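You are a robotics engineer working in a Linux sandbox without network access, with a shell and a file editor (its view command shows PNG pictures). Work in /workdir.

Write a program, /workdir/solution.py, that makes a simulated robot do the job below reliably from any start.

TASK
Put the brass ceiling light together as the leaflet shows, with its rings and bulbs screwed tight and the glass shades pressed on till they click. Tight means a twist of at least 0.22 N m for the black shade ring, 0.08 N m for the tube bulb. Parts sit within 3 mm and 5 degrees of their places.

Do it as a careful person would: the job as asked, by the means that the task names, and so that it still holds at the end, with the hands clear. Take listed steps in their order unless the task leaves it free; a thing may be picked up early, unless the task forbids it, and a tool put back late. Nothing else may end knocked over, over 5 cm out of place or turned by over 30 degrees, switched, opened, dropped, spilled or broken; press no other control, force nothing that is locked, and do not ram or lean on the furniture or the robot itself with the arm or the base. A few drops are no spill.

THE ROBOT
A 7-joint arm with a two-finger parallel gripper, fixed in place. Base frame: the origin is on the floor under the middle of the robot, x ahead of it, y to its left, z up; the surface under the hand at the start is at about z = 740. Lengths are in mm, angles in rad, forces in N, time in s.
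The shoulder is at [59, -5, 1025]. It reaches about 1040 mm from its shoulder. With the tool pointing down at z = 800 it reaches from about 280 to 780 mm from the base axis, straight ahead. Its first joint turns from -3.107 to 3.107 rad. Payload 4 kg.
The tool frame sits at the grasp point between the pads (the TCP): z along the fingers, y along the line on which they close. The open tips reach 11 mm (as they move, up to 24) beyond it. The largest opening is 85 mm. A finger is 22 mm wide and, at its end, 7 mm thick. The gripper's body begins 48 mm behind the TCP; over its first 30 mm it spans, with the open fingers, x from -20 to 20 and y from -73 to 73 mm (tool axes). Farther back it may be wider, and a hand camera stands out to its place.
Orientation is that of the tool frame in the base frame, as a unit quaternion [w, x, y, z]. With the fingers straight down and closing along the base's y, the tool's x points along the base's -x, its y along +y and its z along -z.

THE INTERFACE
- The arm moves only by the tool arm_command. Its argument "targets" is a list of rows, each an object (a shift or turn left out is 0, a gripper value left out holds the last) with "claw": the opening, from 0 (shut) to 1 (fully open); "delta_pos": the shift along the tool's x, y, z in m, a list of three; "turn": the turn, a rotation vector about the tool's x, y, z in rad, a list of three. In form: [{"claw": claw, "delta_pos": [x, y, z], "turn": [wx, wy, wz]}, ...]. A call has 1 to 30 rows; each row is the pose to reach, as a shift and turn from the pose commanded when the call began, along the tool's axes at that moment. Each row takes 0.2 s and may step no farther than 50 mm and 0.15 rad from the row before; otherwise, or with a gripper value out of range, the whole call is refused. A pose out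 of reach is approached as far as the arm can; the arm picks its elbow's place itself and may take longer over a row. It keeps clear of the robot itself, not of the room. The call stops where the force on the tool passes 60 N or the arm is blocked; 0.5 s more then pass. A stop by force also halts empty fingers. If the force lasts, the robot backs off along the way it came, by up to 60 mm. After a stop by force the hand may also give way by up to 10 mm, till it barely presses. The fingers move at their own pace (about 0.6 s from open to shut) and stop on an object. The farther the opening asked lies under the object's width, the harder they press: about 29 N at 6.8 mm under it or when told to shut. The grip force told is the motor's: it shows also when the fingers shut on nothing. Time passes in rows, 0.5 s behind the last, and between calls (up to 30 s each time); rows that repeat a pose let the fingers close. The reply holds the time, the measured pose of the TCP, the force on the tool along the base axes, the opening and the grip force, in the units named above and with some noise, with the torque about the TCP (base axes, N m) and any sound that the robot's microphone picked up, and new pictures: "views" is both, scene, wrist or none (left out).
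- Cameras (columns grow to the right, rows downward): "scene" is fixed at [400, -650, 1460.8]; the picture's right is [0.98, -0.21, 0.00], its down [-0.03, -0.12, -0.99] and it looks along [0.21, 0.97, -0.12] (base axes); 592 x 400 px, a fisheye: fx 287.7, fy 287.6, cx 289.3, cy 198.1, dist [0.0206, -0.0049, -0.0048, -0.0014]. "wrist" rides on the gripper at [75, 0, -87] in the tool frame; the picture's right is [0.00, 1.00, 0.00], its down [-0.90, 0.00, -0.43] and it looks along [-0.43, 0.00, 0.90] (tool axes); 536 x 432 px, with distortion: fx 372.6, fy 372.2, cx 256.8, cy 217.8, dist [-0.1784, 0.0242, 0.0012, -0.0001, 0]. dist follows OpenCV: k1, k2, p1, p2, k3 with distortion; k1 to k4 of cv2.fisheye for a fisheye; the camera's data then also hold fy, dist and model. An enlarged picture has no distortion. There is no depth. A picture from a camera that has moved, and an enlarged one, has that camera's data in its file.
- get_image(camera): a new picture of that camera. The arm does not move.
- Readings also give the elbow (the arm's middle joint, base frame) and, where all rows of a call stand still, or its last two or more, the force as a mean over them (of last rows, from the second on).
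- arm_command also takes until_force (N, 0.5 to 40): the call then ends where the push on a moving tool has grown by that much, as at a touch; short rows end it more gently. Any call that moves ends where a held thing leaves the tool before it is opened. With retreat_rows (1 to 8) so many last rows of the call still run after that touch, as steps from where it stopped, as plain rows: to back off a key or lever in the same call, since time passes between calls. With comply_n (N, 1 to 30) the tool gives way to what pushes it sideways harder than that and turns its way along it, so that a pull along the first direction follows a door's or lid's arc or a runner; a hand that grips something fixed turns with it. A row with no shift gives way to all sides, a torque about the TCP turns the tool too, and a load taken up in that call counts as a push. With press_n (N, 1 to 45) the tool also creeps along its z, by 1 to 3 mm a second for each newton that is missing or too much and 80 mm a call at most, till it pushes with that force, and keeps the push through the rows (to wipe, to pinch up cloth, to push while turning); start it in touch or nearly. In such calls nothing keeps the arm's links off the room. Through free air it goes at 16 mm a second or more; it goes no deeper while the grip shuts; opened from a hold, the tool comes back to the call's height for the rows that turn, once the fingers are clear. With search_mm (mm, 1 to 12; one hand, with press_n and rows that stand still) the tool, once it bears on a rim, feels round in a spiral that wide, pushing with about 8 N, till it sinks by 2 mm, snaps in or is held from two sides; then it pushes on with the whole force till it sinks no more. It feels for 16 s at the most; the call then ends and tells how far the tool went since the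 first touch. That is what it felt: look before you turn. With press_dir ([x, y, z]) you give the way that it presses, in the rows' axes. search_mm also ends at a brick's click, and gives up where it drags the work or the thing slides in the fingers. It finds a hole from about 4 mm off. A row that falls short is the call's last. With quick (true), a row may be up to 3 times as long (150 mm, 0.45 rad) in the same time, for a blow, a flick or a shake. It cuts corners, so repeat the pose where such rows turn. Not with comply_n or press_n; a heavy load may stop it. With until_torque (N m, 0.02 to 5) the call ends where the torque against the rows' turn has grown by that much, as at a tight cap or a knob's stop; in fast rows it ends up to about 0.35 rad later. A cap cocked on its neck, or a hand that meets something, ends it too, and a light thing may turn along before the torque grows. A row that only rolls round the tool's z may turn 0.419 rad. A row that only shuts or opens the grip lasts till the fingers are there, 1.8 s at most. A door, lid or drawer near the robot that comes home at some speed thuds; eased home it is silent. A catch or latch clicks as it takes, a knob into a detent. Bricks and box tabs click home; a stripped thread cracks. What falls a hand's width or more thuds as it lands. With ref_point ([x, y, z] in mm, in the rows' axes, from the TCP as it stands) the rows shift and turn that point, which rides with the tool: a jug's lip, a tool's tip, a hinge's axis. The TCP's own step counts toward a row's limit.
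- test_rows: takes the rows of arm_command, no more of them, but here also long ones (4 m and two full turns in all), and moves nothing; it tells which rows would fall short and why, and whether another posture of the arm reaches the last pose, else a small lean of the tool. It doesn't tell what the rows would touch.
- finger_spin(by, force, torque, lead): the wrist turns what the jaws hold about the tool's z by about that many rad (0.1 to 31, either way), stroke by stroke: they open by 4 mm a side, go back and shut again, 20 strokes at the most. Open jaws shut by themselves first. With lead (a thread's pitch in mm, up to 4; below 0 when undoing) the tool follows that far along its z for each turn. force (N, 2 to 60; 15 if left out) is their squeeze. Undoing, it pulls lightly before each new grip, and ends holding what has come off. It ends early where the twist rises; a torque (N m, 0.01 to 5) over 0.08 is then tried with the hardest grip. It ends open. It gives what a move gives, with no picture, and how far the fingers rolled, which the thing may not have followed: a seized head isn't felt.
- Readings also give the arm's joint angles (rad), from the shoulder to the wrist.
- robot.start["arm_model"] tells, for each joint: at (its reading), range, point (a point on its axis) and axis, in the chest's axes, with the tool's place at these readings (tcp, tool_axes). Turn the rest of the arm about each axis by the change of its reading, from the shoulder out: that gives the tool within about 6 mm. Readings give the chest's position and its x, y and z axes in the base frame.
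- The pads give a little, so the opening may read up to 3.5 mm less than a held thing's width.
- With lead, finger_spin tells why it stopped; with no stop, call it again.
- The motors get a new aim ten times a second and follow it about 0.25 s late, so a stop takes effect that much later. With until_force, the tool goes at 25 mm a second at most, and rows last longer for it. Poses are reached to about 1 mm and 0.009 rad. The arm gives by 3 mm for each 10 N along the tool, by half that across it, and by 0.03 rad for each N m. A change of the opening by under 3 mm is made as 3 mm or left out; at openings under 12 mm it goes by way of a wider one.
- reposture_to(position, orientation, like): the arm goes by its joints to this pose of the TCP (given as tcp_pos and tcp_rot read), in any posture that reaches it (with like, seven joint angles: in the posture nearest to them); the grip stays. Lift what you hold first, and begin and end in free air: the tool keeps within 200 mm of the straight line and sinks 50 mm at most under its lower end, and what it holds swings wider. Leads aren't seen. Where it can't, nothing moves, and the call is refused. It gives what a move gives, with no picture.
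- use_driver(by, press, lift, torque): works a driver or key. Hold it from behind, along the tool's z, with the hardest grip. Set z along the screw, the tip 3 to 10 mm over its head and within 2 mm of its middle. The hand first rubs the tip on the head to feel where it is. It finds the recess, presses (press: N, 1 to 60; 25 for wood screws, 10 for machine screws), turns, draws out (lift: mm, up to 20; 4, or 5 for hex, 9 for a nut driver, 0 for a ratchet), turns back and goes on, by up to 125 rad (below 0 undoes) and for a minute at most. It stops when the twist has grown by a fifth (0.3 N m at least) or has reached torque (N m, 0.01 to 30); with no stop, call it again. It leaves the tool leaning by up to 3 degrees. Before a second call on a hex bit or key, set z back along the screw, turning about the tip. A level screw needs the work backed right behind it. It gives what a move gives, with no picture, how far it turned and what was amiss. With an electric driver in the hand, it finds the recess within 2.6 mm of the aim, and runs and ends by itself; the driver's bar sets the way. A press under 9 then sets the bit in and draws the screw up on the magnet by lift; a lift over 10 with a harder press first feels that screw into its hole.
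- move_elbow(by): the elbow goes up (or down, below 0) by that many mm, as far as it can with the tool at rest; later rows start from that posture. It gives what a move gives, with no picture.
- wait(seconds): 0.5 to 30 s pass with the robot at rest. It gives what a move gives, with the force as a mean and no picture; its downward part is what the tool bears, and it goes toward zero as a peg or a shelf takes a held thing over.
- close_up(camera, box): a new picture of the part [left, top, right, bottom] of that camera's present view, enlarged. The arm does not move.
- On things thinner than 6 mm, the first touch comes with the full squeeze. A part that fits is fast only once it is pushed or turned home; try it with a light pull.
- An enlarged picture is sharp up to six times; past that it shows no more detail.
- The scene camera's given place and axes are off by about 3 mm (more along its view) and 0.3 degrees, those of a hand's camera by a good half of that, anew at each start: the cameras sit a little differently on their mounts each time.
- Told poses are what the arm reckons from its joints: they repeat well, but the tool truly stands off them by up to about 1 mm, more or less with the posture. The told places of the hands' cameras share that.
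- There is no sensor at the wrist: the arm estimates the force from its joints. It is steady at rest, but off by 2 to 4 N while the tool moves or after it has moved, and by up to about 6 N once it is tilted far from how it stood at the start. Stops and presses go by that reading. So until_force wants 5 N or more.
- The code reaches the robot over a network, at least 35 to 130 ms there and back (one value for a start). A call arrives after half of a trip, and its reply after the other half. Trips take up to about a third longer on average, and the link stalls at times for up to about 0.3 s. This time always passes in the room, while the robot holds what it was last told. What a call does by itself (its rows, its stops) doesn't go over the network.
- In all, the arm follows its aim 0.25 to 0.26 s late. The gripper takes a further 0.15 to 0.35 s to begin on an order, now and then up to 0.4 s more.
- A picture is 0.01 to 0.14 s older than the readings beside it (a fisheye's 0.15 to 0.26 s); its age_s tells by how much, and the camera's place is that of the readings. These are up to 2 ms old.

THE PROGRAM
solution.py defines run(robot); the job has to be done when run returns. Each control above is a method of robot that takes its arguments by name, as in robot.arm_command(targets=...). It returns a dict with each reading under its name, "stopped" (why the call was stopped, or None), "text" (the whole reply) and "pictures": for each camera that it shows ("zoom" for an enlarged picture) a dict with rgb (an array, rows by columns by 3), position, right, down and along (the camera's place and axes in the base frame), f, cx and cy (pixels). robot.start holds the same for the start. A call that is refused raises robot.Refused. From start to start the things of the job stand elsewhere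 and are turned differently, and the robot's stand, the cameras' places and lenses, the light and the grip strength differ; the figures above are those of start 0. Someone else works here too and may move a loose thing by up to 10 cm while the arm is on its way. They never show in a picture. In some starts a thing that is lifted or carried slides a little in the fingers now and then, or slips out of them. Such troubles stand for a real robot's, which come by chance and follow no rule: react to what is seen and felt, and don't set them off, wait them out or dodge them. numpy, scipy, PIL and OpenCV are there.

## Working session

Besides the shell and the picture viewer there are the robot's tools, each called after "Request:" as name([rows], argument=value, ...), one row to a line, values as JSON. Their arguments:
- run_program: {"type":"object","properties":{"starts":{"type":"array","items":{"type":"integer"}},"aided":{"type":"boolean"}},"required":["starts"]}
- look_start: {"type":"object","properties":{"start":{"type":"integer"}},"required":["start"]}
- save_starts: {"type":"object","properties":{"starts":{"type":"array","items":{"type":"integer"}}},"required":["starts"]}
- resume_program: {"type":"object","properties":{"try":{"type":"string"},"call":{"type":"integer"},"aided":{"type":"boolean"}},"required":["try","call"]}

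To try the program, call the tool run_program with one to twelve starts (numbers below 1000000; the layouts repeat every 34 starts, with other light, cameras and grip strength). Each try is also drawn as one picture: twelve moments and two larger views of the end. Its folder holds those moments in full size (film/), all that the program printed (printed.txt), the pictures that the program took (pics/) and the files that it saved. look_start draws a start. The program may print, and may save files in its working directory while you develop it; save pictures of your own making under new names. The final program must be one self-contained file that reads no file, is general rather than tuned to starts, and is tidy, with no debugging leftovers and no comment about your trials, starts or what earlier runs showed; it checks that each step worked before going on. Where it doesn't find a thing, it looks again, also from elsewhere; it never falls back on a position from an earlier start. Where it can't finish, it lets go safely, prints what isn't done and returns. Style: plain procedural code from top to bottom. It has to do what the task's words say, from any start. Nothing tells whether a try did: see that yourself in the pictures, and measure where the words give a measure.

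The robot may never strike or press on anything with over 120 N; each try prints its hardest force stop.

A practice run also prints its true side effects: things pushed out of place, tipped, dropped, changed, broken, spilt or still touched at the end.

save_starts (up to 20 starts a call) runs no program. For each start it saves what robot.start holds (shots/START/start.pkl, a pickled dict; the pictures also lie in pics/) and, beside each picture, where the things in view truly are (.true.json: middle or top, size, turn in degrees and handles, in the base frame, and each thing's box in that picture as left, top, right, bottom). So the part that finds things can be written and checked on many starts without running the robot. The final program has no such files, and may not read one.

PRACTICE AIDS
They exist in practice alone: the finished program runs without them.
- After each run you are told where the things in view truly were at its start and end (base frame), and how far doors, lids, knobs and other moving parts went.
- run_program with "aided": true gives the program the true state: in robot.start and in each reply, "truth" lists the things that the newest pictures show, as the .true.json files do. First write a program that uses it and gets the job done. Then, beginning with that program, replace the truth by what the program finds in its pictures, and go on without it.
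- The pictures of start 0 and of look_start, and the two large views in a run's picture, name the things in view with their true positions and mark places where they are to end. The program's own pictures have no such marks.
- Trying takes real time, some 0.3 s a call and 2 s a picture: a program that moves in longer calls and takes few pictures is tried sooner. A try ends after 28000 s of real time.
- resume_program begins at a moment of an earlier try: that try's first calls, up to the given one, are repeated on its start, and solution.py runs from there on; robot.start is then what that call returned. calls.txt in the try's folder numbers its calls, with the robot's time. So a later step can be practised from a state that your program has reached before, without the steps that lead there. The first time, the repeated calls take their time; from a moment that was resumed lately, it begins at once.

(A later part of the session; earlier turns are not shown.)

```bash
cd /workdir; wc -l src/*; cat build.sh; cat src/a_head.py src/b_arm.py
```

```text
   99 src/a_head.py
  238 src/b_arm.py
  305 src/d_vision.py
   10 src/dbg.py
    6 src/dbg2.py
   16 src/dbg_truth.py
   39 src/dbgw.py
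  234 src/e_scene.py
  111 src/f_plan.py
  240 src/g_handle.py
   57 src/z_main.py
 1355 total
#!/bin/bash
# usage: build.sh [main.py] ; dev build with the logging wrapper
cd /workdir
cat src/[a-y]_*.py ${1:-src/z_main.py} src/dbgw.py > solution.py
python3 -c "import ast;ast.parse(open('solution.py').read())"
"""Assemble the brass ceiling light: galleries, rings, bulbs, shades, three of each.

Lengths are in mm and angles in rad. A thing is a dict with its kind, its centre "c" and its
axis "a", which points up when the thing sits in its place on the light.
"""
import itertools
import math
import re

import cv2
import numpy as np
from scipy import ndimage, optimize
from scipy.spatial.transform import Rotation

UP = np.array([0.0, 0.0, 1.0])
DOWN_TOOL = np.diag([1.0, -1.0, -1.0])      # fingers down, camera on the +x side
FULL_OPEN = 85.0
CAMERA = np.array([75.0, 0.0, -87.0])       # in the tool frame
SIGHT = np.array([-0.259, 0.0, 0.966])      # a line of sight from it that passes the fingers

APPROACH = 100.0
LIFT = 80.0
DETOUR = 5.0                                # the price of laying a part down to grip it anew

ORDER = ("gallery", "ring", "bulb", "shade")
MATERIAL = {"gallery": "brass", "ring": "black", "bulb": "amber", "shade": "green"}

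# Radius and length of the parts, and the opening that the jaws read on them.
RADIUS = {"gallery": 29.0, "ring": 21.0, "bulb": 12.5, "shade": 29.0}
LENGTH = {"gallery": 15.0, "ring": 13.0, "bulb": 85.0, "shade": 120.0}
GRIP_WIDTH = {"gallery": 56.3, "ring": 42.0, "bulb": 25.0, "shade": 57.0}

# The light bar: heights are counted from the table.
BAR_HALF = (165.0, 40.0)
BAR_TOP = 26.0
SOCKET_PITCH = 115.0
SOCKET_TOP = 78.0
RACK_TOP = 27.0

# A part's underside when it is home, when it is only put on, when it has surely found its way
# in, and when it passes over its socket.
SEAT = {"gallery": 40.0, "ring": 55.0, "bulb": 58.5, "shade": 48.5}
REST = {"gallery": 40.0, "ring": 64.0, "bulb": 66.5, "shade": 50.0}
ENTERED = {"gallery": 68.0, "ring": 71.0, "bulb": 72.5, "shade": 53.0}
PASS = {"gallery": 100.0, "ring": 100.0, "bulb": 100.0, "shade": 165.0}

# Where to try when a part lands on its socket's rim: along and across the fingers.
PROBES = [(0, 0), (2.5, 0), (-2.5, 0), (0, 2.5), (0, -2.5), (5, 0), (-5, 0), (3, 3), (-3, 3), (3, -3), (-3, -3)]

# Squeeze (N), twist (N m) and pitch for screwing.
THREAD = {"ring": {"force": 20, "torque": 0.3, "lead": 3.0},
          "bulb": {"force": 15, "torque": 0.12, "lead": 2.8}}

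state = {}


# ---------------------------------------------------------------- geometry

def unit(v):
    return v / np.linalg.norm(v, axis=-1, keepdims=True)


def spin(axis, angle):
    """Rotation matrices about one unit axis, for one angle or an array of them."""
    k = np.cross(np.eye(3), axis)
    angle = np.asarray(angle, float)[..., None, None]
    return np.eye(3) + np.sin(angle) * k + (1 - np.cos(angle)) * (k @ k)


def rot_y(angle):
    return spin([0.0, 1.0, 0.0], angle)


def rot_z(angle):
    return spin(UP, angle)


def apply(matrices, vectors):
    return (matrices @ np.asarray(vectors, float)[..., None])[..., 0]


def heading(angle):
    angle = np.asarray(angle, float)
    return np.stack([np.cos(angle), np.sin(angle), 0 * angle], -1)


def bearing(v):
    return math.atan2(v[1], v[0])


def turn_onto(a, b):
    """The shortest rotation that takes the unit vector a to b."""
    return Rotation.align_vectors([b], [a])[0].as_matrix()


def rotation_size(matrix):
    return Rotation.from_matrix(matrix).magnitude()


# ---------------------------------------------------------------- the arm and the hand

def read_arm_model(start):
    model = {key: np.array(value, float) for key, value in start["arm_model"].items()}
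    model["point"] += start["chest position"]
    model["tcp"] += start["chest position"]
    point = model["point"]
    model["shoulder"] = np.array([point[0, 0], point[0, 1], point[1, 2]])
    model["upper"] = abs((point[3] - point[1]) @ model["axis"][2])
    model["fore"] = abs((point[5] - point[3]) @ model["axis"][4])
    model["hand"] = abs((model["tcp"] - point[5]) @ model["axis"][6])
    state["arm"] = model


def forward(q):
    """TCP, tool axes, and each joint's point and axis, for an array of postures."""
    arm = state["arm"]
    rot, shift = np.eye(3), np.zeros(q.shape[:-1] + (3,))
    points, axes = [], []
    for j in range(7):
        points.append(shift + apply(rot, arm["point"][j]))
        axes.append(0 * shift + apply(rot, arm["axis"][j]))
        rot = rot @ spin(unit(arm["axis"][j]), q[..., j] - arm["at"][j])
        shift = points[-1] - apply(rot, arm["point"][j])
    return (shift + apply(rot, arm["tcp"]), rot @ arm["tool_axes"].T,
            np.stack(points, -2), np.stack(axes, -2))


def postures(p, rot):
    """Postures (n, branches, 7) for n poses, and how far each stays from the arm's limits."""
    arm = state["arm"]
    upper, fore = arm["upper"], arm["fore"]
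    swivel = np.array([0.0, 0.3, -0.3, 0.6, -0.6, 0.9, -0.9])[:, None]
    wrist = (p - arm["hand"] * rot[..., 2] - arm["shoulder"])[:, None]
    span = np.linalg.norm(wrist, axis=-1, keepdims=True)
    spare = (upper + fore - 4 - span[..., 0]) / 60
    span = np.clip(span, upper - fore + 1, upper + fore - 0.1)
    ahead = unit(wrist)
    side = unit(np.cross(UP, ahead))
    along = (upper ** 2 - fore ** 2 + span ** 2) / (2 * span)
    out = np.cos(swivel) * np.cross(ahead, side) + np.sin(swivel) * side
    elbow = ahead * along + np.sqrt(upper ** 2 - along ** 2) * out
    lean = np.where((elbow * wrist)[..., :2].sum(-1) < 0, -1.0, 1.0)
    q1 = np.arctan2(lean * elbow[..., 1], lean * elbow[..., 0])
    q2 = lean * np.arccos(elbow[..., 2] / upper)
    frame = rot_z(q1) @ rot_y(q2)
    forearm = apply(frame.swapaxes(-1, -2), unit(ahead * span - elbow))
    q3, q4 = -np.arctan2(forearm[..., 1], forearm[..., 0]), np.arccos(forearm[..., 2])
    rest = (frame @ rot_z(-q3) @ rot_y(q4)).swapaxes(-1, -2) @ rot[:, None] @ rot_z(math.pi)
    branches = []
    for sign in (1, -1):
        q5 = -np.arctan2(sign * rest[..., 1, 2], sign * rest[..., 0, 2])
        q6 = sign * np.arccos(np.clip(rest[..., 2, 2], -1, 1))
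        q7 = -np.arctan2(sign * rest[..., 2, 1], -sign * rest[..., 2, 0])
        branches.append(np.stack([q1, q2, q3, q4, q5, q6, q7], -1))
    q = np.concatenate(branches, 1)
    margin = np.minimum(q - arm["range"][:, 0], arm["range"][:, 1] - q).min(-1)
    near_column = (np.linalg.norm(wrist[..., :2], axis=-1) - 190) / 200
    return q, np.minimum(margin, np.minimum(spare, near_column))


def tip_reach(width):
    """How far the finger tips lie beyond the TCP at this opening."""
    return math.sqrt(57.5 ** 2 - (width / 2 - 5.7) ** 2) - 33.0


def hand_balls(width):
    """Balls (x, y, z, radius) in the tool frame that cover the hand at this opening."""
    h, t = width / 2, tip_reach(width)
    half = [(x, h + 3.5, t - 3.5, 3.5) for x in (-8, 0, 8)]
    half += [(x, h + 7, t - z, 7) for x in (-5, 5) for z in (13, 23, 33)]
    half += [(x, h + 8, t - 45, 9) for x in (-11, 11)]
    half += [(0, h + 23, t - 50, 12), (0, max(h + 20, 52), -75, 17), (0, 20, -68, 21),
             (58, 26, -145, 27)]
    middle = [(0, 0, -105, 42), (0, 0, -150, 42), (0, 0, -200, 42), (0, 0, -250, 45),
              (0, 0, -305, 56), (79, 0, -96, 25), (-45, 0, -98, 27)]
    return np.array(half + [(x, -y, z, r) for x, y, z, r in half] + middle, float)


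def part_balls(thing):
    """Balls that cover a part, in the frame that its centre and axis are given in."""
    radius, half = RADIUS[thing["kind"]], LENGTH[thing["kind"]] / 2
    rim = turn_onto(UP, thing["a"])
    size = min(7.0, half)
    return np.array([[*(thing["c"] + s * thing["a"] + rim @ heading(k) * (radius - size)), size]
                     for s in np.linspace(size - half, half - size, 1 + int(half / 12))
                     for k in np.arange(8) * math.pi / 4])


def solid(centre, axes, half):
    """A box (three half sizes) or a cylinder along the third axis (radius, half length)."""
    return {"c": np.asarray(centre, float), "axes": axes, "half": np.array(half, float)}


def part_solid(thing):
    return solid(thing["c"], turn_onto(UP, thing["a"]),
                 (RADIUS[thing["kind"]], LENGTH[thing["kind"]] / 2))


def distance(points, solids):
    """How far each point is from the nearest of the solids."""
    nearest = np.full(points.shape[:-1], 1e3)
    for one in solids:
        local = np.abs((points - one["c"]) @ one["axes"])
        if len(one["half"]) == 2:
            local = np.stack([np.hypot(local[..., 0], local[..., 1]), local[..., 2]], -1)
        over = local - one["half"]
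        gap = np.linalg.norm(np.maximum(over, 0), axis=-1) + np.minimum(over.max(-1), 0)
        nearest = np.minimum(nearest, gap)
    return nearest


def clearance(p, rot, balls, solids, finger_slack=0.0):
    """The smallest gap between balls that ride with the tool and the room, for each pose."""
    points = p[..., None, :] + balls[:, :3] @ rot.swapaxes(-1, -2)
    over_table = points[..., 2] - state["table"] + finger_slack * (balls[:, 3] < 10)
    return (np.minimum(distance(points, solids), over_table) - balls[:, 3]).min(-1)


# ---------------------------------------------------------------- moving

def note(reply):
    """Keep the newest readings, and notice a click or a part that has left the fingers."""
    w, x, y, z = reply["tcp_rot"]
    state["p"] = np.array(reply["tcp_pos"], float)
    state["rot"] = Rotation.from_quat([x, y, z, w]).as_matrix()
    state["q"] = np.array(reply["joint angles"], float)
    state["width"] = reply["grip_width"]
    state["force"] = np.array(reply["contact_force"], float)
    if state["held"] and (state["width"] < GRIP_WIDTH[state["held"]["kind"]] - 8
                          or "left the tool" in (reply["stopped"] or "")):
        state.update(held=None, stale=True)
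    for sound in re.findall("snap|click|pop", "".join(re.findall("heard:.*", reply["text"]))):
        state["clicked"] = sound != "pop"
    return reply


def move(robot, p, rot=None, step=40.0, width=None, **options):
    """Go straight to a pose, in rows of at most this many mm."""
    rot = state["rot"] if rot is None else rot
    while True:
        shift = state["rot"].T @ (p - state["p"])
        turn = Rotation.from_matrix(state["rot"].T @ rot).as_rotvec()
        count = math.ceil(max(np.linalg.norm(shift) / step, np.linalg.norm(turn) / 0.1, 1))
        rows = [{"delta_pos": (shift * k / count / 1000).tolist(),
                 "turn": (turn * k / count).tolist()} for k in range(1, min(count, 30) + 1)]
        if width is not None:
            rows[0]["claw"] = min(width / FULL_OPEN, 1.0)
        reply = note(robot.arm_command(targets=rows, **options))
        if count <= 30 or reply["stopped"] or "out of reach" in reply["text"]:
            return reply


def set_jaws(robot, width):
    return note(robot.arm_command(targets=[{"claw": min(width / FULL_OPEN, 1.0)}]))


def reposture(robot, p, rot, q):
    x, y, z, w = Rotation.from_matrix(rot).as_quat()
    return note(robot.reposture_to(position=[float(v) for v in p], like=[float(v) for v in q],
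                                   orientation=[float(w), float(x), float(y), float(z)]))


def choose(path, rots, balls, solids, cost=0.0):
    """Pick the best of n short paths, given as places (steps, n, 3) and tool axes.

    Returns its index, the posture at its first step and its price, or None if none is free.
    """
    path = np.array(path)
    rots = np.broadcast_to(rots, path.shape + (3,))
    q, margin = map(np.array, zip(*map(postures, path, rots)))
    steady = np.abs(np.diff(q, axis=0)).max((0, 3), initial=0) < 1.0
    margin = np.where(steady, margin.min(0), -1)
    reached = margin.max(1) > 0.06
    gap = np.zeros(len(reached))
    gap[reached] = clearance(path[:, reached], rots[:, reached], balls, solids, 30.0).min(0)
    price = (cost + 12 / (np.clip(gap, 0, 25) + 2))[:, None] + 0.25 / np.clip(margin, 0.01, 0.35)
    price += 0.5 * np.abs(q[0, ..., 2]) + 0.08 * np.abs(q[0] - state["q"]).max(-1)
    price += 2 * np.maximum(0.3 - np.abs(q[..., 5]).min(0), 0)
    price[(margin <= 0.06) | (gap[:, None] < 0.5)] = np.inf
    index, branch = np.unravel_index(np.argmin(price), price.shape)
    if not np.isfinite(price[index, branch]):
        return None
    return index, q[0, index, branch], price[index, branch]


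def route_gap(corners, balls, solids):
    """The clearance of hand and forearm along straight lines between postures."""
    q = np.concatenate([np.linspace(a, b, 24) for a, b in zip(corners, corners[1:])])
    p, rot, joints, _ = forward(q)
    forearm = np.linspace(joints[:, 3], joints[:, 5], 6)
    return np.minimum(clearance(p, rot, balls, solids), distance(forearm, solids).min(0) - 50)


def exact_posture(p, rot, q):
    """Refine a rough posture with the arm's own model."""
    limits = state["arm"]["range"]
    for _ in range(8):
        now, axes_now, joints, axes = forward(q)
        jacobian = np.hstack([np.cross(axes, now - joints), 300 * axes]).T
        error = np.r_[p - now, 300 * Rotation.from_matrix(rot @ axes_now.T).as_rotvec()]
        q = q + jacobian.T @ np.linalg.solve(jacobian @ jacobian.T + 400 * np.eye(6), error)
        q = np.clip(q, limits[:, 0] + 0.04, limits[:, 1] - 0.04)
    return q


def follow(robot, q, goal=None, depth=0):
    """Go to a posture by the joints, in pieces short enough to keep to the straight line."""
    if np.abs(q - state["q"])[:6].max() < 0.9:
        try:
            return not reposture(robot, *(goal or forward(q)[:2]), q)["stopped"]
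        except robot.Refused:
            pass
    return (depth < 4 and follow(robot, (q + state["q"]) / 2, None, depth + 1)
            and follow(robot, q, goal, depth + 1))


def travel(robot, p, rot, q, balls, solids):
    """Go to a pose through free air, over whatever stands between. True if it got there."""
    q = exact_posture(p, rot, q)
    limits = state["arm"]["range"]
    for _ in range(3):
        routes = [[state["q"], q]]
        for rise, fold in itertools.product((0.1, 0.2, 0.35, 0.55), (0.0, -0.25, 0.25)):
            bend = np.array([0, -rise, 0, fold, 0, 0, 0])
            routes.append([state["q"], *np.clip([state["q"] + bend, q + bend],
                                                limits[:, 0] + 0.1, limits[:, 1] - 0.1), q])
        gaps = [route_gap(route, balls, solids) for route in routes]
        enough = min(35.0, gaps[0][0] - 3, gaps[0][-1] - 3)
        best = np.argmax([min(gap.min(), enough) for gap in gaps])
        if gaps[best].min() < min(enough, 5.0):
            return False
        if (all(follow(robot, corner) for corner in routes[best][1:-1])
                and follow(robot, q, (p, rot))):
            return True
    return False
```

```bash
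cd /workdir; cat src/d_vision.py
```

```text
# ---------------------------------------------------------------- pictures

def project(view, points):
    local = (points - view["position"]) @ view["axes"]
    depth = np.maximum(local[..., 2], 1e-3)
    x, y = np.clip(local[..., 0] / depth, -1.3, 1.3), np.clip(local[..., 1] / depth, -1.3, 1.3)
    k1, k2, p1, p2, k3 = view["dist"]
    r2 = x * x + y * y
    scale = 1 + r2 * (k1 + r2 * (k2 + r2 * k3))
    u = x * scale + 2 * p1 * x * y + p2 * (r2 + 2 * x * x)
    v = y * scale + p1 * (r2 + 2 * y * y) + 2 * p2 * x * y
    return np.stack([view["cx"] + view["f"] * u, view["cy"] + view["fy"] * v], -1)


def sample(image, pixels):
    """The image at these pixels; 0 outside it."""
    grid = pixels.reshape(pixels.shape[0], -1, 2).astype(np.float32)
    values = cv2.remap(image, grid, None, cv2.INTER_LINEAR)
    return values.reshape(pixels.shape[:-1] + image.shape[2:])


def mount_camera(view, correction):
    """Set the view's camera from its told place and a correction (shift, turn) in tool axes."""
    view["position"] = view["told position"] + view["rot"] @ correction[:3]
    view["axes"] = Rotation.from_rotvec(view["rot"] @ correction[3:]).as_matrix() @ view["told axes"]


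def uncovered(view, balls):
    """1 where the picture is not hidden by these balls, which ride with the tool."""
    mask = np.ones(view["logs"].shape[:2], np.float32)
    centres = view["p"] + balls[:, :3] @ view["rot"].T
    depths = (centres - view["position"]) @ view["axes"][:, 2]
    for (u, v), depth, radius in zip(project(view, centres), depths, balls[:, 3]):
        if depth > 30 and radius < 15:
            cv2.circle(mask, (round(u), round(v)), round(view["f"] * (radius + 2.5) / depth), 0, -1)
    return mask


def make_view(reply):
    """A wrist picture as brightness, redness and yellowness, each counted from the table's wood."""
    picture = reply["pictures"]["wrist"]
    view = {key: picture[key] for key in ("f", "fy", "cx", "cy", "dist")}
    view.update({"p": state["p"], "rot": state["rot"], "told position": picture["position"],
                 "told axes": np.stack([picture["right"], picture["down"], picture["along"]], 1)})
    mount_camera(view, state["camera"])
    logs = np.log(cv2.GaussianBlur(picture["rgb"].astype(np.float32), (0, 0), 0.7) + 4)
    red, green, blue = cv2.split(logs)
    view["logs"] = cv2.merge([green, red - green, green - blue])
    view["open"] = uncovered(view, hand_balls(state["width"]))
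    balance(view)
    return view


def balance(view):
    """Find the wood's colour in this picture: near the known one, else the commonest warm one."""
    pixels = view["logs"][::4, ::4].reshape(-1, 3)
    wood = state["wood"]
    if wood is None:
        reds, yellows = np.arange(0.0, 0.3, 0.01), np.arange(0.17, 0.46, 0.01)
        counts = np.histogram2d(*pixels[pixels[:, 0] > 4.5, 1:].T, [reds, yellows])[0]
        row, column = np.unravel_index(np.argmax(ndimage.gaussian_filter(counts, 1)), counts.shape)
        wood = np.array([4.95, reds[row], yellows[column]])
    for reach in (0.05, 0.04, 0.03):
        near = (np.abs(pixels - wood) < (0.45, reach * 0.7, reach)).all(1)
        if near.sum() > 600:
            wood = np.median(pixels[near], 0)
    view["colour"] = view["logs"] - wood.astype(np.float32)


def look(robot):
    return make_view(note(robot.arm_command(targets=[{}], views="wrist")))


def ramp(values, low, high):
    return np.clip((values - low) / (high - low), 0, 1)


def material(view, name):
    """How much each pixel looks like a material, from 0 to 1."""
    light, red, yellow = cv2.split(view["colour"])
    if name == "brass":
        return ramp(yellow, 0.14, 0.30)
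    if name == "black":
        return ramp(light, -0.45, -0.8) * ramp(yellow, 0.2, 0.1) * ramp(yellow, -0.6, -0.45)
    if name == "amber":
        return (ramp(yellow, 0.03, 0.10) * ramp(yellow, 0.34, 0.24) * ramp(red, -0.03, 0.0)
                * ramp(light, -0.5, -0.3))
    if name == "silver":
        return ramp(yellow, -0.03, -0.12) * ramp(red, -0.25, -0.15)
    if name == "green":
        return (ramp(red, -0.08, -0.15) * ramp(0.6 * yellow - red, 0.07, 0.14)
                * ramp(yellow, -0.55, -0.42) * ramp(light, -1.3, -1.0))
    if name == "blue":
        return ramp(yellow, -0.4, -0.55)
    if name == "paper":
        return (ramp(yellow, -0.09, -0.15) * ramp(yellow, -0.36, -0.3) * ramp(light, -0.7, -0.45)
                * ramp(red, -0.2, -0.14))
    return ramp(np.hypot(red * 1.5, yellow), 0.09, 0.06) * ramp(light, -0.9, -0.6)


# ---------------------------------------------------------------- finding things on the table

def ground_grid(centre, half, height, cell):
    steps = np.arange(-half, half + 1, cell)
    x, y = np.meshgrid(centre[0] + steps, centre[1] + steps, indexing="ij")
    return np.stack([x, y, 0 * x + state["table"] + height], -1)


def plan_view(views, grid, names):
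    """Materials on a level grid, mixed from the views that look most steeply at each cell."""
    total, maps = 0.0, dict.fromkeys(names, 0.0)
    for view in views:
        pixels = project(view, grid)
        steep = unit(view["position"] - grid)[..., 2]
        weight = (sample(view["open"], pixels) > 0.99) * (steep > 0.45) * steep ** 12
        total = total + weight
        for name in names:
            maps[name] = maps[name] + weight * sample(material(view, name), pixels)
    maps = {name: (value / np.maximum(total, 1e-9)).astype(np.float32) for name, value in maps.items()}
    return maps, (total > 0).astype(np.float32)


def stencil(kind, u, v):
    """The regions of a thing seen from above, as (material, weight, region); its body first.

    u runs along the thing, and v across it.
    """
    r, side = np.hypot(u, v), np.abs(v)

    def border(length, width, near, far):
        out = np.maximum(np.abs(u) - length, side - width)
        return (out > near) & (out < far)

    if kind == "gallery":
        return [("brass", 1, (r > 18) & (r < 27)), ("brass", -0.4, r < 7),
                ("brass", -1, (r > 35) & (r < 42)), ("wood", 0.3, (r > 35) & (r < 42))]
    if kind == "ring":
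        return [("black", 1, (r > 15) & (r < 20.5)), ("black", -0.5, r < 8),
                ("black", -1, (r > 28) & (r < 34)), ("wood", 0.3, (r > 28) & (r < 34))]
    if kind == "bulb":
        return [("amber", 0.8, (u > -16) & (u < 39) & (side < 11)),
                ("silver", 0.4, (u > -42) & (u < -25) & (side < 5)),
                ("amber", -0.8, border(42, 12, 4, 10)), ("wood", 0.2, border(42, 12, 4, 10))]
    if kind == "shade":
        return [("green", 1, border(60, 29, -99, -2)), ("green", -0.7, border(64, 29, 4, 12)),
                ("wood", 0.3, border(64, 29, 4, 12))]
    if kind == "bar":
        return [("brass", 1, border(*BAR_HALF, -16, -2)), ("brass", -1, border(*BAR_HALF, 5, 16)),
                ("wood", 0.3, border(*BAR_HALF, 5, 16))]
    if kind == "rack":
        return [("blue", 1, border(90, 28, -14, -2)), ("blue", -1, border(90, 28, 3, 12))]
    return [("paper", 1, (u > 1) & (u < 13) & (side < 205)), ("paper", -0.7, (u > -16) & (u < -3) & (side < 205)),
            ("paper", -0.6, (u > -4) & (u < 10) & (side > 218) & (side < 250)),
            ("wood", 0.3, (u > -16) & (u < -3) & (side < 205))]


# For each kind: the height to look at, the size of a cell, the stencil's reach, and the span
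# (in half turns) and number of its headings.
SEARCH = {"gallery": (8, 3, 45, 1, 1), "ring": (7, 2.5, 35, 1, 1), "bulb": (12.5, 3, 60, 2, 32),
          "shade": (29, 5, 90, 1, 18), "bar": (20, 4, 196, 1, 60),
          "rack": (22, 4, 112, 1, 36), "leaflet": (0, 4, 256, 2, 120)}


def detect(views, kind, centre, half, count=1, least=0.6, seen=0.8):
    """The best matches for a kind within a square of the table, as (score, centre, heading)."""
    height, cell, reach, span, turns = SEARCH[kind]
    grid = ground_grid(centre, half + reach, height, cell)
    x, y = np.meshgrid(*[np.arange(-reach, reach + 1, cell)] * 2, indexing="ij")
    maps, known = plan_view(views, grid, {name for name, _, _ in stencil(kind, x, y)})
    best, angles = np.zeros(known.shape), np.zeros(known.shape)
    for angle in np.arange(turns) * span * math.pi / turns:
        cos, sin = math.cos(angle), math.sin(angle)
        score = 0.0
        for index, (name, weight, region) in enumerate(stencil(kind, x * cos + y * sin, y * cos - x * sin)):
            kernel = (region / region.sum()).astype(np.float32)
            cover = cv2.filter2D(known, -1, kernel, borderType=cv2.BORDER_CONSTANT)
            share = cv2.filter2D(maps[name], -1, kernel, borderType=cv2.BORDER_CONSTANT)
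            score = score + weight * share / np.maximum(cover, seen if index == 0 else 0.5)
        angles[score > best] = angle
        best = np.maximum(best, score)
    best[np.abs(grid - grid.mean((0, 1))).max(-1) > half] = 0
    found = []
    while len(found) < count and best.max() > least:
        peak = np.unravel_index(np.argmax(best), best.shape)
        found.append((best[peak], grid[peak].copy(), angles[peak]))
        offset = (grid - grid[peak]) @ rot_z(angles[peak])
        length, width = {"bulb": (60, 20), "shade": (90, 45)}.get(kind, (38, 38))
        best[(np.abs(offset[..., 0]) < length) & (np.abs(offset[..., 1]) < width)] = 0
    return found


# ---------------------------------------------------------------- measuring things by their edges

# Each shape as cylinders (from, to, radius) and further circles (at, radius) along its axis,
# counted from its centre; those of a socket and of a hole in the rack are counted from the top.
CYLINDERS = {"gallery": [(-7.5, 0.5, 29), (0.5, 6, 24)], "ring": [(-6.5, 6.5, 21)],
             "bulb": [(-41, -30, 6.8), (-30, -23, 8.2), (-14, 31, 12.5)],
             "shade": [(-60, 60, 29)], "socket": [(-38, -3.8, 14)], "hole": []}
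CIRCLES = {"gallery": [(7.5, 22.5), (7.5, 14.5)], "ring": [(6.5, 16)], "bulb": [],
           "shade": [], "socket": [(-1.3, 12), (-1.3, 9.25)], "hole": [(0, 9.25)]}


def shape_solids(thing):
    axes = turn_onto(UP, thing["a"])
    return [solid(thing["c"] + thing["a"] * (low + high) / 2, axes, (radius, (high - low) / 2))
            for low, high, radius in CYLINDERS[thing["kind"]]]


def shape_edges(thing, eye):
    """Points on the edges that a thing can show to the eye, and the way each edge runs."""
    kind, centre, axis = thing["kind"], thing["c"], thing["a"]
    axes = turn_onto(UP, axis)
    points, ways = [], []
    circles = [(s, radius) for low, high, radius in CYLINDERS[kind] for s in (low, high)]
    for s, radius in ([] if kind == "bulb" else circles + CIRCLES[kind]):
        out = heading(np.linspace(0, 2 * math.pi, int(radius * 2.5), endpoint=False)) @ axes.T
        points.append(centre + s * axis + radius * out)
        ways.append(np.cross(axis, out))
    towards = (eye - centre) - axis * ((eye - centre) @ axis)
    away = np.linalg.norm(towards)
    for (low, high, radius), sign in itertools.product(CYLINDERS[kind], (1, -1)):
        if away > radius * 1.2:
            out = spin(axis, sign * math.acos(radius / away)) @ towards / away
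            stations = np.arange(low + 0.5, high, 0.8 if kind == "bulb" else 2.0)[:, None]
            points.append(centre + stations * axis + radius * out)
            ways.append(0 * stations + axis)
    if kind == "bulb":
        for s, radius, sign in ((30.5, 12.3, 1), (-36.3, 6.5, -1)):
            sight = unit(eye - centre - s * axis)
            pole = unit(sign * axis - sight * (sign * axis @ sight))
            out = spin(sight, np.linspace(-1, 1, int(radius * 3))) @ pole
            points.append(centre + s * axis + radius * out)
            ways.append(np.cross(sight, out))
    return np.concatenate(points), np.concatenate(ways)


def visible_edges(view, things, covers=(), mask=None):
    """The edge points of these things that nothing hides, and their normals in the picture."""
    points, ways = map(np.concatenate, zip(*[shape_edges(thing, view["position"]) for thing in things]))
    opaque = [one for thing in [*things, *covers] if thing["kind"] not in ("shade", "bulb")
              for one in shape_solids(thing)]
    rays = points + np.geomspace(1.5, 90, 14)[:, None, None] * unit(view["position"] - points)
    pixels = project(view, points)
    along = project(view, points + ways) - pixels
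    keep = (distance(rays, opaque).min(0) > -0.4) & (np.linalg.norm(along, axis=-1) > 0.2)
    keep &= sample(view["open"] if mask is None else mask, pixels) > 0.99
    return points[keep], unit(along[keep]) @ [[0, 1], [-1, 0]]


def fit_edges(view, things, freedoms, covers=(), mask=None):
    """Move things together till their edges lie on the picture's.

    Each freedom is (way, pivot, reach): a shift along the way if the pivot is None, else a turn.
    Returns the moved things and the mean strength of the edges under them, from 0 to 1.
    """
    contrast = view["colour"] * np.float32([1.0, 3.0, 2.5])
    strength = 0.0
    for narrowing in (1.0, 0.35, 0.12, 0.04):
        points, normals = visible_edges(view, things, covers, mask)
        if len(points) < 25:
            return things, 0.0
        pixels = project(view, points)
        flows = [way if pivot is None else np.cross(way, points - pivot) for way, pivot, _ in freedoms]
        reach = np.array([one[2] for one in freedoms]) * narrowing
        gain = np.stack([((project(view, points + 0.01 * r * flow) - pixels) * normals).sum(-1) * 100
                         for flow, r in zip(flows, reach)], -1)
        levels = {1: 41, 2: 21, 3: 15}.get(len(freedoms), 9)
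        trials = np.array(list(itertools.product(np.linspace(-1, 1, levels), repeat=len(freedoms))))
        span = np.abs(gain).sum(1).max() + 6
        offsets = np.arange(-span, span, 0.25)
        profile = sample(contrast, pixels[:, None] + offsets[:, None] * normals[:, None])
        blur = max(np.abs(gain).mean(0).max() / levels * 1.2, 0.5)
        slope = np.linalg.norm(ndimage.gaussian_filter1d(profile, 2.5, 1, order=1), axis=-1) * 4
        edge = ndimage.gaussian_filter1d(slope / (slope + 0.1), blur * 4, 1)
        bins = np.rint((trials @ gain.T + span) * 4).astype(int)
        scores = edge[np.arange(len(points)), bins].mean(1)
        best = np.argmax(scores - 0.01 * narrowing * (trials ** 2).sum(1))
        strength = scores[best]
        for (way, pivot, _), amount in zip(freedoms, trials[best] * reach):
            things = [moved(thing, way, pivot, amount) for thing in things]
    return things, strength


def colour_match(view, thing):
    """How much more of a part's material lies inside its outline than just outside, up to 1."""
    outline = cv2.convexHull(project(view, shape_edges(thing, view["position"])[0]).astype(np.int32))
    inside = cv2.fillConvexPoly(np.zeros(view["open"].shape, np.uint8), outline, 1)
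    band = (cv2.dilate(inside, np.ones((17, 17))) - cv2.dilate(inside, np.ones((5, 5)))) * view["open"]
    share, inside = material(view, MATERIAL[thing["kind"]]), inside * view["open"]
    return ((share * inside).sum() / max(inside.sum(), 0.6 * cv2.contourArea(outline), 1)
            - (share * band).sum() / max(band.sum(), 1))


def moved(thing, way, pivot, amount):
    if pivot is None:
        return {**thing, "c": thing["c"] + way * amount}
    turn = spin(way, amount)
    return {**thing, "c": pivot + turn @ (thing["c"] - pivot), "a": turn @ thing["a"]}


def level_freedoms(reach, pivot=None, turn=0.0):
    shifts = [(way, None, reach) for way in np.eye(3)[:2]]
    return shifts if pivot is None else shifts + [(UP, pivot, turn)]
```

```bash
cd /workdir; cat src/e_scene.py
```

```text
# ---------------------------------------------------------------- what is known of the table

def socket(index):
    bar = state["bar"]
    top = bar["c"] + (index - 1) * SOCKET_PITCH * heading(bar["yaw"]) + SOCKET_TOP * UP
    return {"kind": "socket", "c": top, "a": UP}


def on_socket(index, kind, underside):
    rise = underside + LENGTH[kind] / 2 - SOCKET_TOP
    return {"kind": kind, "c": socket(index)["c"] + rise * UP, "a": UP}


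def stack(index):
    """A socket and the parts that are on it."""
    return [socket(index)] + [on_socket(index, *entry) for entry in state["stacks"][index].items()]


def lying(thing):
    return abs(thing["a"][2]) < 0.6


def free_sockets(kind):
    return [index for index in range(3) if kind not in state["stacks"][index]]


def fixed_solids():
    bar = state["bar"]
    solids = [solid(bar["c"], rot_z(bar["yaw"]), (*BAR_HALF, BAR_TOP)), *state["furniture"].values()]
    for index in range(3):
        solids.append(solid(socket(index)["c"] - 39 * UP, np.eye(3), (15, 39)))
        solids += [part_solid(thing) for thing in stack(index)[1:]]
    return solids


def obstacles(without=None):
    """Solids for all that stands on the table; one tall slab as long as it hasn't been seen."""
    if not state["overview"]:
        return [solid([0, 0, state["table"]], np.eye(3), (2000, 290))]
    return fixed_solids() + [part_solid(thing) for thing in state["loose"] if thing is not without]


def riding_balls():
    """Balls that cover the hand and what it holds."""
    balls = hand_balls(state["width"])
    return np.vstack([balls, part_balls(state["held"])]) if state["held"] else balls


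def go(robot, p, rot, q):
    return travel(robot, p, rot, q, riding_balls(), obstacles())


def table_point(azimuth, radius):
    return radius * heading(azimuth) + state["table"] * UP


def outward(point):
    return bearing(point - state["arm"]["shoulder"])


def leaned(rots, point, degrees):
    """Tool axes with the fingers tipped away from the robot by each of these angles."""
    leans = spin(heading(outward(point) - math.pi / 2), np.radians(degrees))
    return (leans[:, None] @ rots).reshape(-1, 3, 3)


# ---------------------------------------------------------------- looking

def inspect(robot, point, reach, turn=None, slant=0.0):
    """Look down at a point from this far, with the tool turned so from outward. None if it can't."""
    turns = np.arange(12) * math.pi / 6 if turn is None else np.array([turn])
    rots = leaned(rot_z(outward(point) + turns) @ DOWN_TOOL, point, np.arange(-20, 61, 10))
    places = point - rots @ (CAMERA + reach * SIGHT)
    cost = 6 * (np.arccos(-(rots @ SIGHT)[:, 2]) - slant) ** 2 - 0.1 * (rots * state["rot"]).sum((1, 2))
    best = choose([places], rots, riding_balls() + [0, 0, 0, 10], obstacles(), cost)
    return look(robot) if best and go(robot, places[best[0]], rots[best[0]], best[1]) else None


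def fit_bar(view, reach):
    """Correct the bar's place by the sockets and what is on them. True if they were seen."""
    things = [stack(index) for index in range(3)]
    fitted, strength = fit_edges(view, sum(things, []),
                                 level_freedoms(reach, state["bar"]["c"], reach / 150))
    if strength < 0.42:
        return False
    first, middle, last = [thing["c"] for thing in fitted if thing["kind"] == "socket"]
    state["bar"] = {"c": middle - SOCKET_TOP * UP, "yaw": bearing(last - first)}
    return True


def spot_bar(view, near):
    """Find the bar within reach of a point and take the wood's colour from around it."""
    before = state["bar"]
    for _, centre, yaw in detect([view], "bar", near, 130, least=0.55):
        if before and math.cos(yaw - before["yaw"]) < 0:
            yaw += math.pi
        state["bar"] = {"c": np.r_[centre[:2], state["table"]], "yaw": yaw}
        if fit_bar(view, 12):
            around = heading(np.arange(0, 2 * math.pi, 0.02)) * (220, 75, 0) @ rot_z(-yaw)
            pixels = project(view, state["bar"]["c"] + around)
            state["wood"] = np.median(sample(view["logs"], pixels)[sample(view["open"], pixels) > 0.99], 0)
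            return True
    state["bar"] = before
    return False


def find_bar(robot):
    """Look over the table till the light bar shows. True if it did."""
    first = bearing(state["bar"]["c"] if state["bar"] else state["p"])
    for radius, offset in itertools.product((620, 780, 460), (0, 0.4, -0.4, 0.8, -0.8, 1.3, -1.3)):
        point = table_point(first + offset, radius)
        view = inspect(robot, point, 540, 0.0)
        for _, centre, _ in detect([view], "bar", point, 300, least=0.55) if view else []:
            view = inspect(robot, centre, 470, 0.0)
            if view and spot_bar(view, centre):
                return True
    return False


def fit_rack(view, reach):
    """Correct the rack's place by its three holes, if they show."""
    rack = state["furniture"].get("rack")
    if rack:
        holes = [{"kind": "hole", "c": rack["c"] + rack["axes"] @ (60 * k, 0, 27), "a": UP} for k in (-1, 0, 1)]
        if len(visible_edges(view, holes)[0]) > 40:
            holes, strength = fit_edges(view, holes, level_freedoms(reach, rack["c"], reach / 70))
            if strength > 0.6:
                rack.update(c=holes[1]["c"] - 27 * UP, axes=rot_z(bearing(holes[2]["c"] - holes[0]["c"])))


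def find_furniture(views):
    """The bulb rack and the leaflet, which the hand has to keep off."""
    for _, centre, yaw in detect(views, "rack", state["bar"]["c"], 420, least=0.55):
        state["furniture"]["rack"] = solid(centre - 22 * UP, rot_z(yaw), (90, 28, 27))
        fit_rack(min(views, key=lambda view: np.linalg.norm(project(view, centre) - (260, 160))), 6)
    for _, foot, yaw in detect(views, "leaflet", state["bar"]["c"], 380, least=0.65):
        axes = rot_z(yaw) @ rot_y(0.5)
        state["furniture"]["leaflet"] = solid(foot + axes @ (57, 0, 130), axes, (60, 218, 178))


def measure(view, thing, reach):
    """A thing on the table moved onto its edges in the picture, and how strong those are."""
    turns = (thing["c"], min(reach / 45, 0.25)) if lying(thing) else ()
    [thing], strength = fit_edges(view, [thing], level_freedoms(reach, *turns))
    return thing, strength


def remeasure(view, thing):
    """Correct a loose part's place from a near picture. False if it isn't there."""
    seen, strength = measure(view, thing, 8)
    if strength < 0.36 or colour_match(view, seen) < 0.25:
        return False
    thing.update(seen)
    return True


def spot_parts(view):
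    """The loose parts that one picture may show, each with a score and its line of sight."""
    eye, ahead = view["position"], view["axes"][:, 2]
    middle = eye + ahead * (state["table"] - eye[2]) / ahead[2]
    fixed, rack, found = fixed_solids(), state["furniture"].get("rack"), []
    for kind in filter(free_sockets, ORDER):
        for match, centre, angle in detect([view], kind, middle, 360, 5, 0.45 if kind == "shade" else 0.7):
            back = unit(eye - centre)
            raised = centre + back * RACK_TOP / back[2]
            if rack and distance(raised - SEARCH[kind][0] * UP, [rack]) < 6:
                centre = raised
            sight = centre + np.arange(-2, 400, 4)[:, None] * back
            guesses = [(centre, heading(angle) if kind in ("bulb", "shade") else UP, 9)]
            if kind == "shade":
                guesses = [(centre, heading(angle), 20), (centre + back * 31 / back[2], UP, 35)]
            for place, axis, reach in guesses if distance(sight, fixed).min() > 3 else []:
                thing, strength = measure(view, {"kind": kind, "c": place, "a": axis}, reach)
                match = 1.3 * colour_match(view, thing) if kind == "shade" else match
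                if match > 0.7 and strength > 0.38:
                    found.append({**thing, "score": match + 2 * strength + back[2], "sight": sight})
    return found


def merge_parts(found):
    """The best of the parts found, without those that overlap or show through a better one."""
    parts = []
    for thing in sorted(found, key=lambda thing: -thing["score"]):
        known, balls = [part_solid(part) for part in parts], part_balls(thing)
        if (distance(thing["sight"], known).min() > 2
                and (distance(balls[:, :3], known) - balls[:, 3]).min() > -10):
            parts.append(thing)
    return parts


def survey(robot, wide=False):
    """Find the bar and all that lies around it afresh. True if the bar was found."""
    if not state["held"]:
        set_jaws(robot, FULL_OPEN)
    if not find_bar(robot):
        return False
    azimuth, views = bearing(state["bar"]["c"]), []
    for radius, count, way in ((460, 3, 1), (640, 4, -1), (820, 3, 1)):
        span = 1.0 if wide else 0.17 * count
        for offset in np.linspace(-way * span, way * span, count + 3 * wide):
            views += filter(None, [inspect(robot, table_point(azimuth + offset, radius), 470, 0.0)])
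    if not views:
        return False
    find_furniture(views)
    state.update(overview=views, loose=merge_parts(sum(map(spot_parts, views), [])), stale=False)
    return True


def calibrate(robot):
    """Find the camera's true mount and the table's height from the sockets, seen from all sides."""
    sightings = []
    for turn in (2.1, 0.7, -0.7, -2.1):
        view = inspect(robot, socket(1)["c"], 300, turn)
        for index in range(3) if view else []:
            [seen], strength = fit_edges(view, [socket(index)], level_freedoms(5))
            if strength > 0.6:
                sightings.append((view, index, project(view, seen["c"])))
    guess = np.r_[np.zeros(6), state["bar"]["c"], state["bar"]["yaw"]]
    spread = np.array([1.0, 1.0, 1.0, 0.002, 0.002, 0.002, 5.0, 5.0, 1.5, 0.03])

    def misses(steps):
        values = guess + steps * spread
        state.update(camera=values[:6], table=values[8], bar={"c": values[6:9], "yaw": values[9]})
        errors = [steps]
        for view, index, pixel in sightings:
            mount_camera(view, state["camera"])
            errors.append((project(view, socket(index)["c"]) - pixel) / 0.6)
        return np.concatenate(errors)

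    misses(optimize.least_squares(misses, np.zeros(10), loss="soft_l1").x)
    for thing in state["loose"]:
        thing["c"][2] += state["table"] - guess[8]
```

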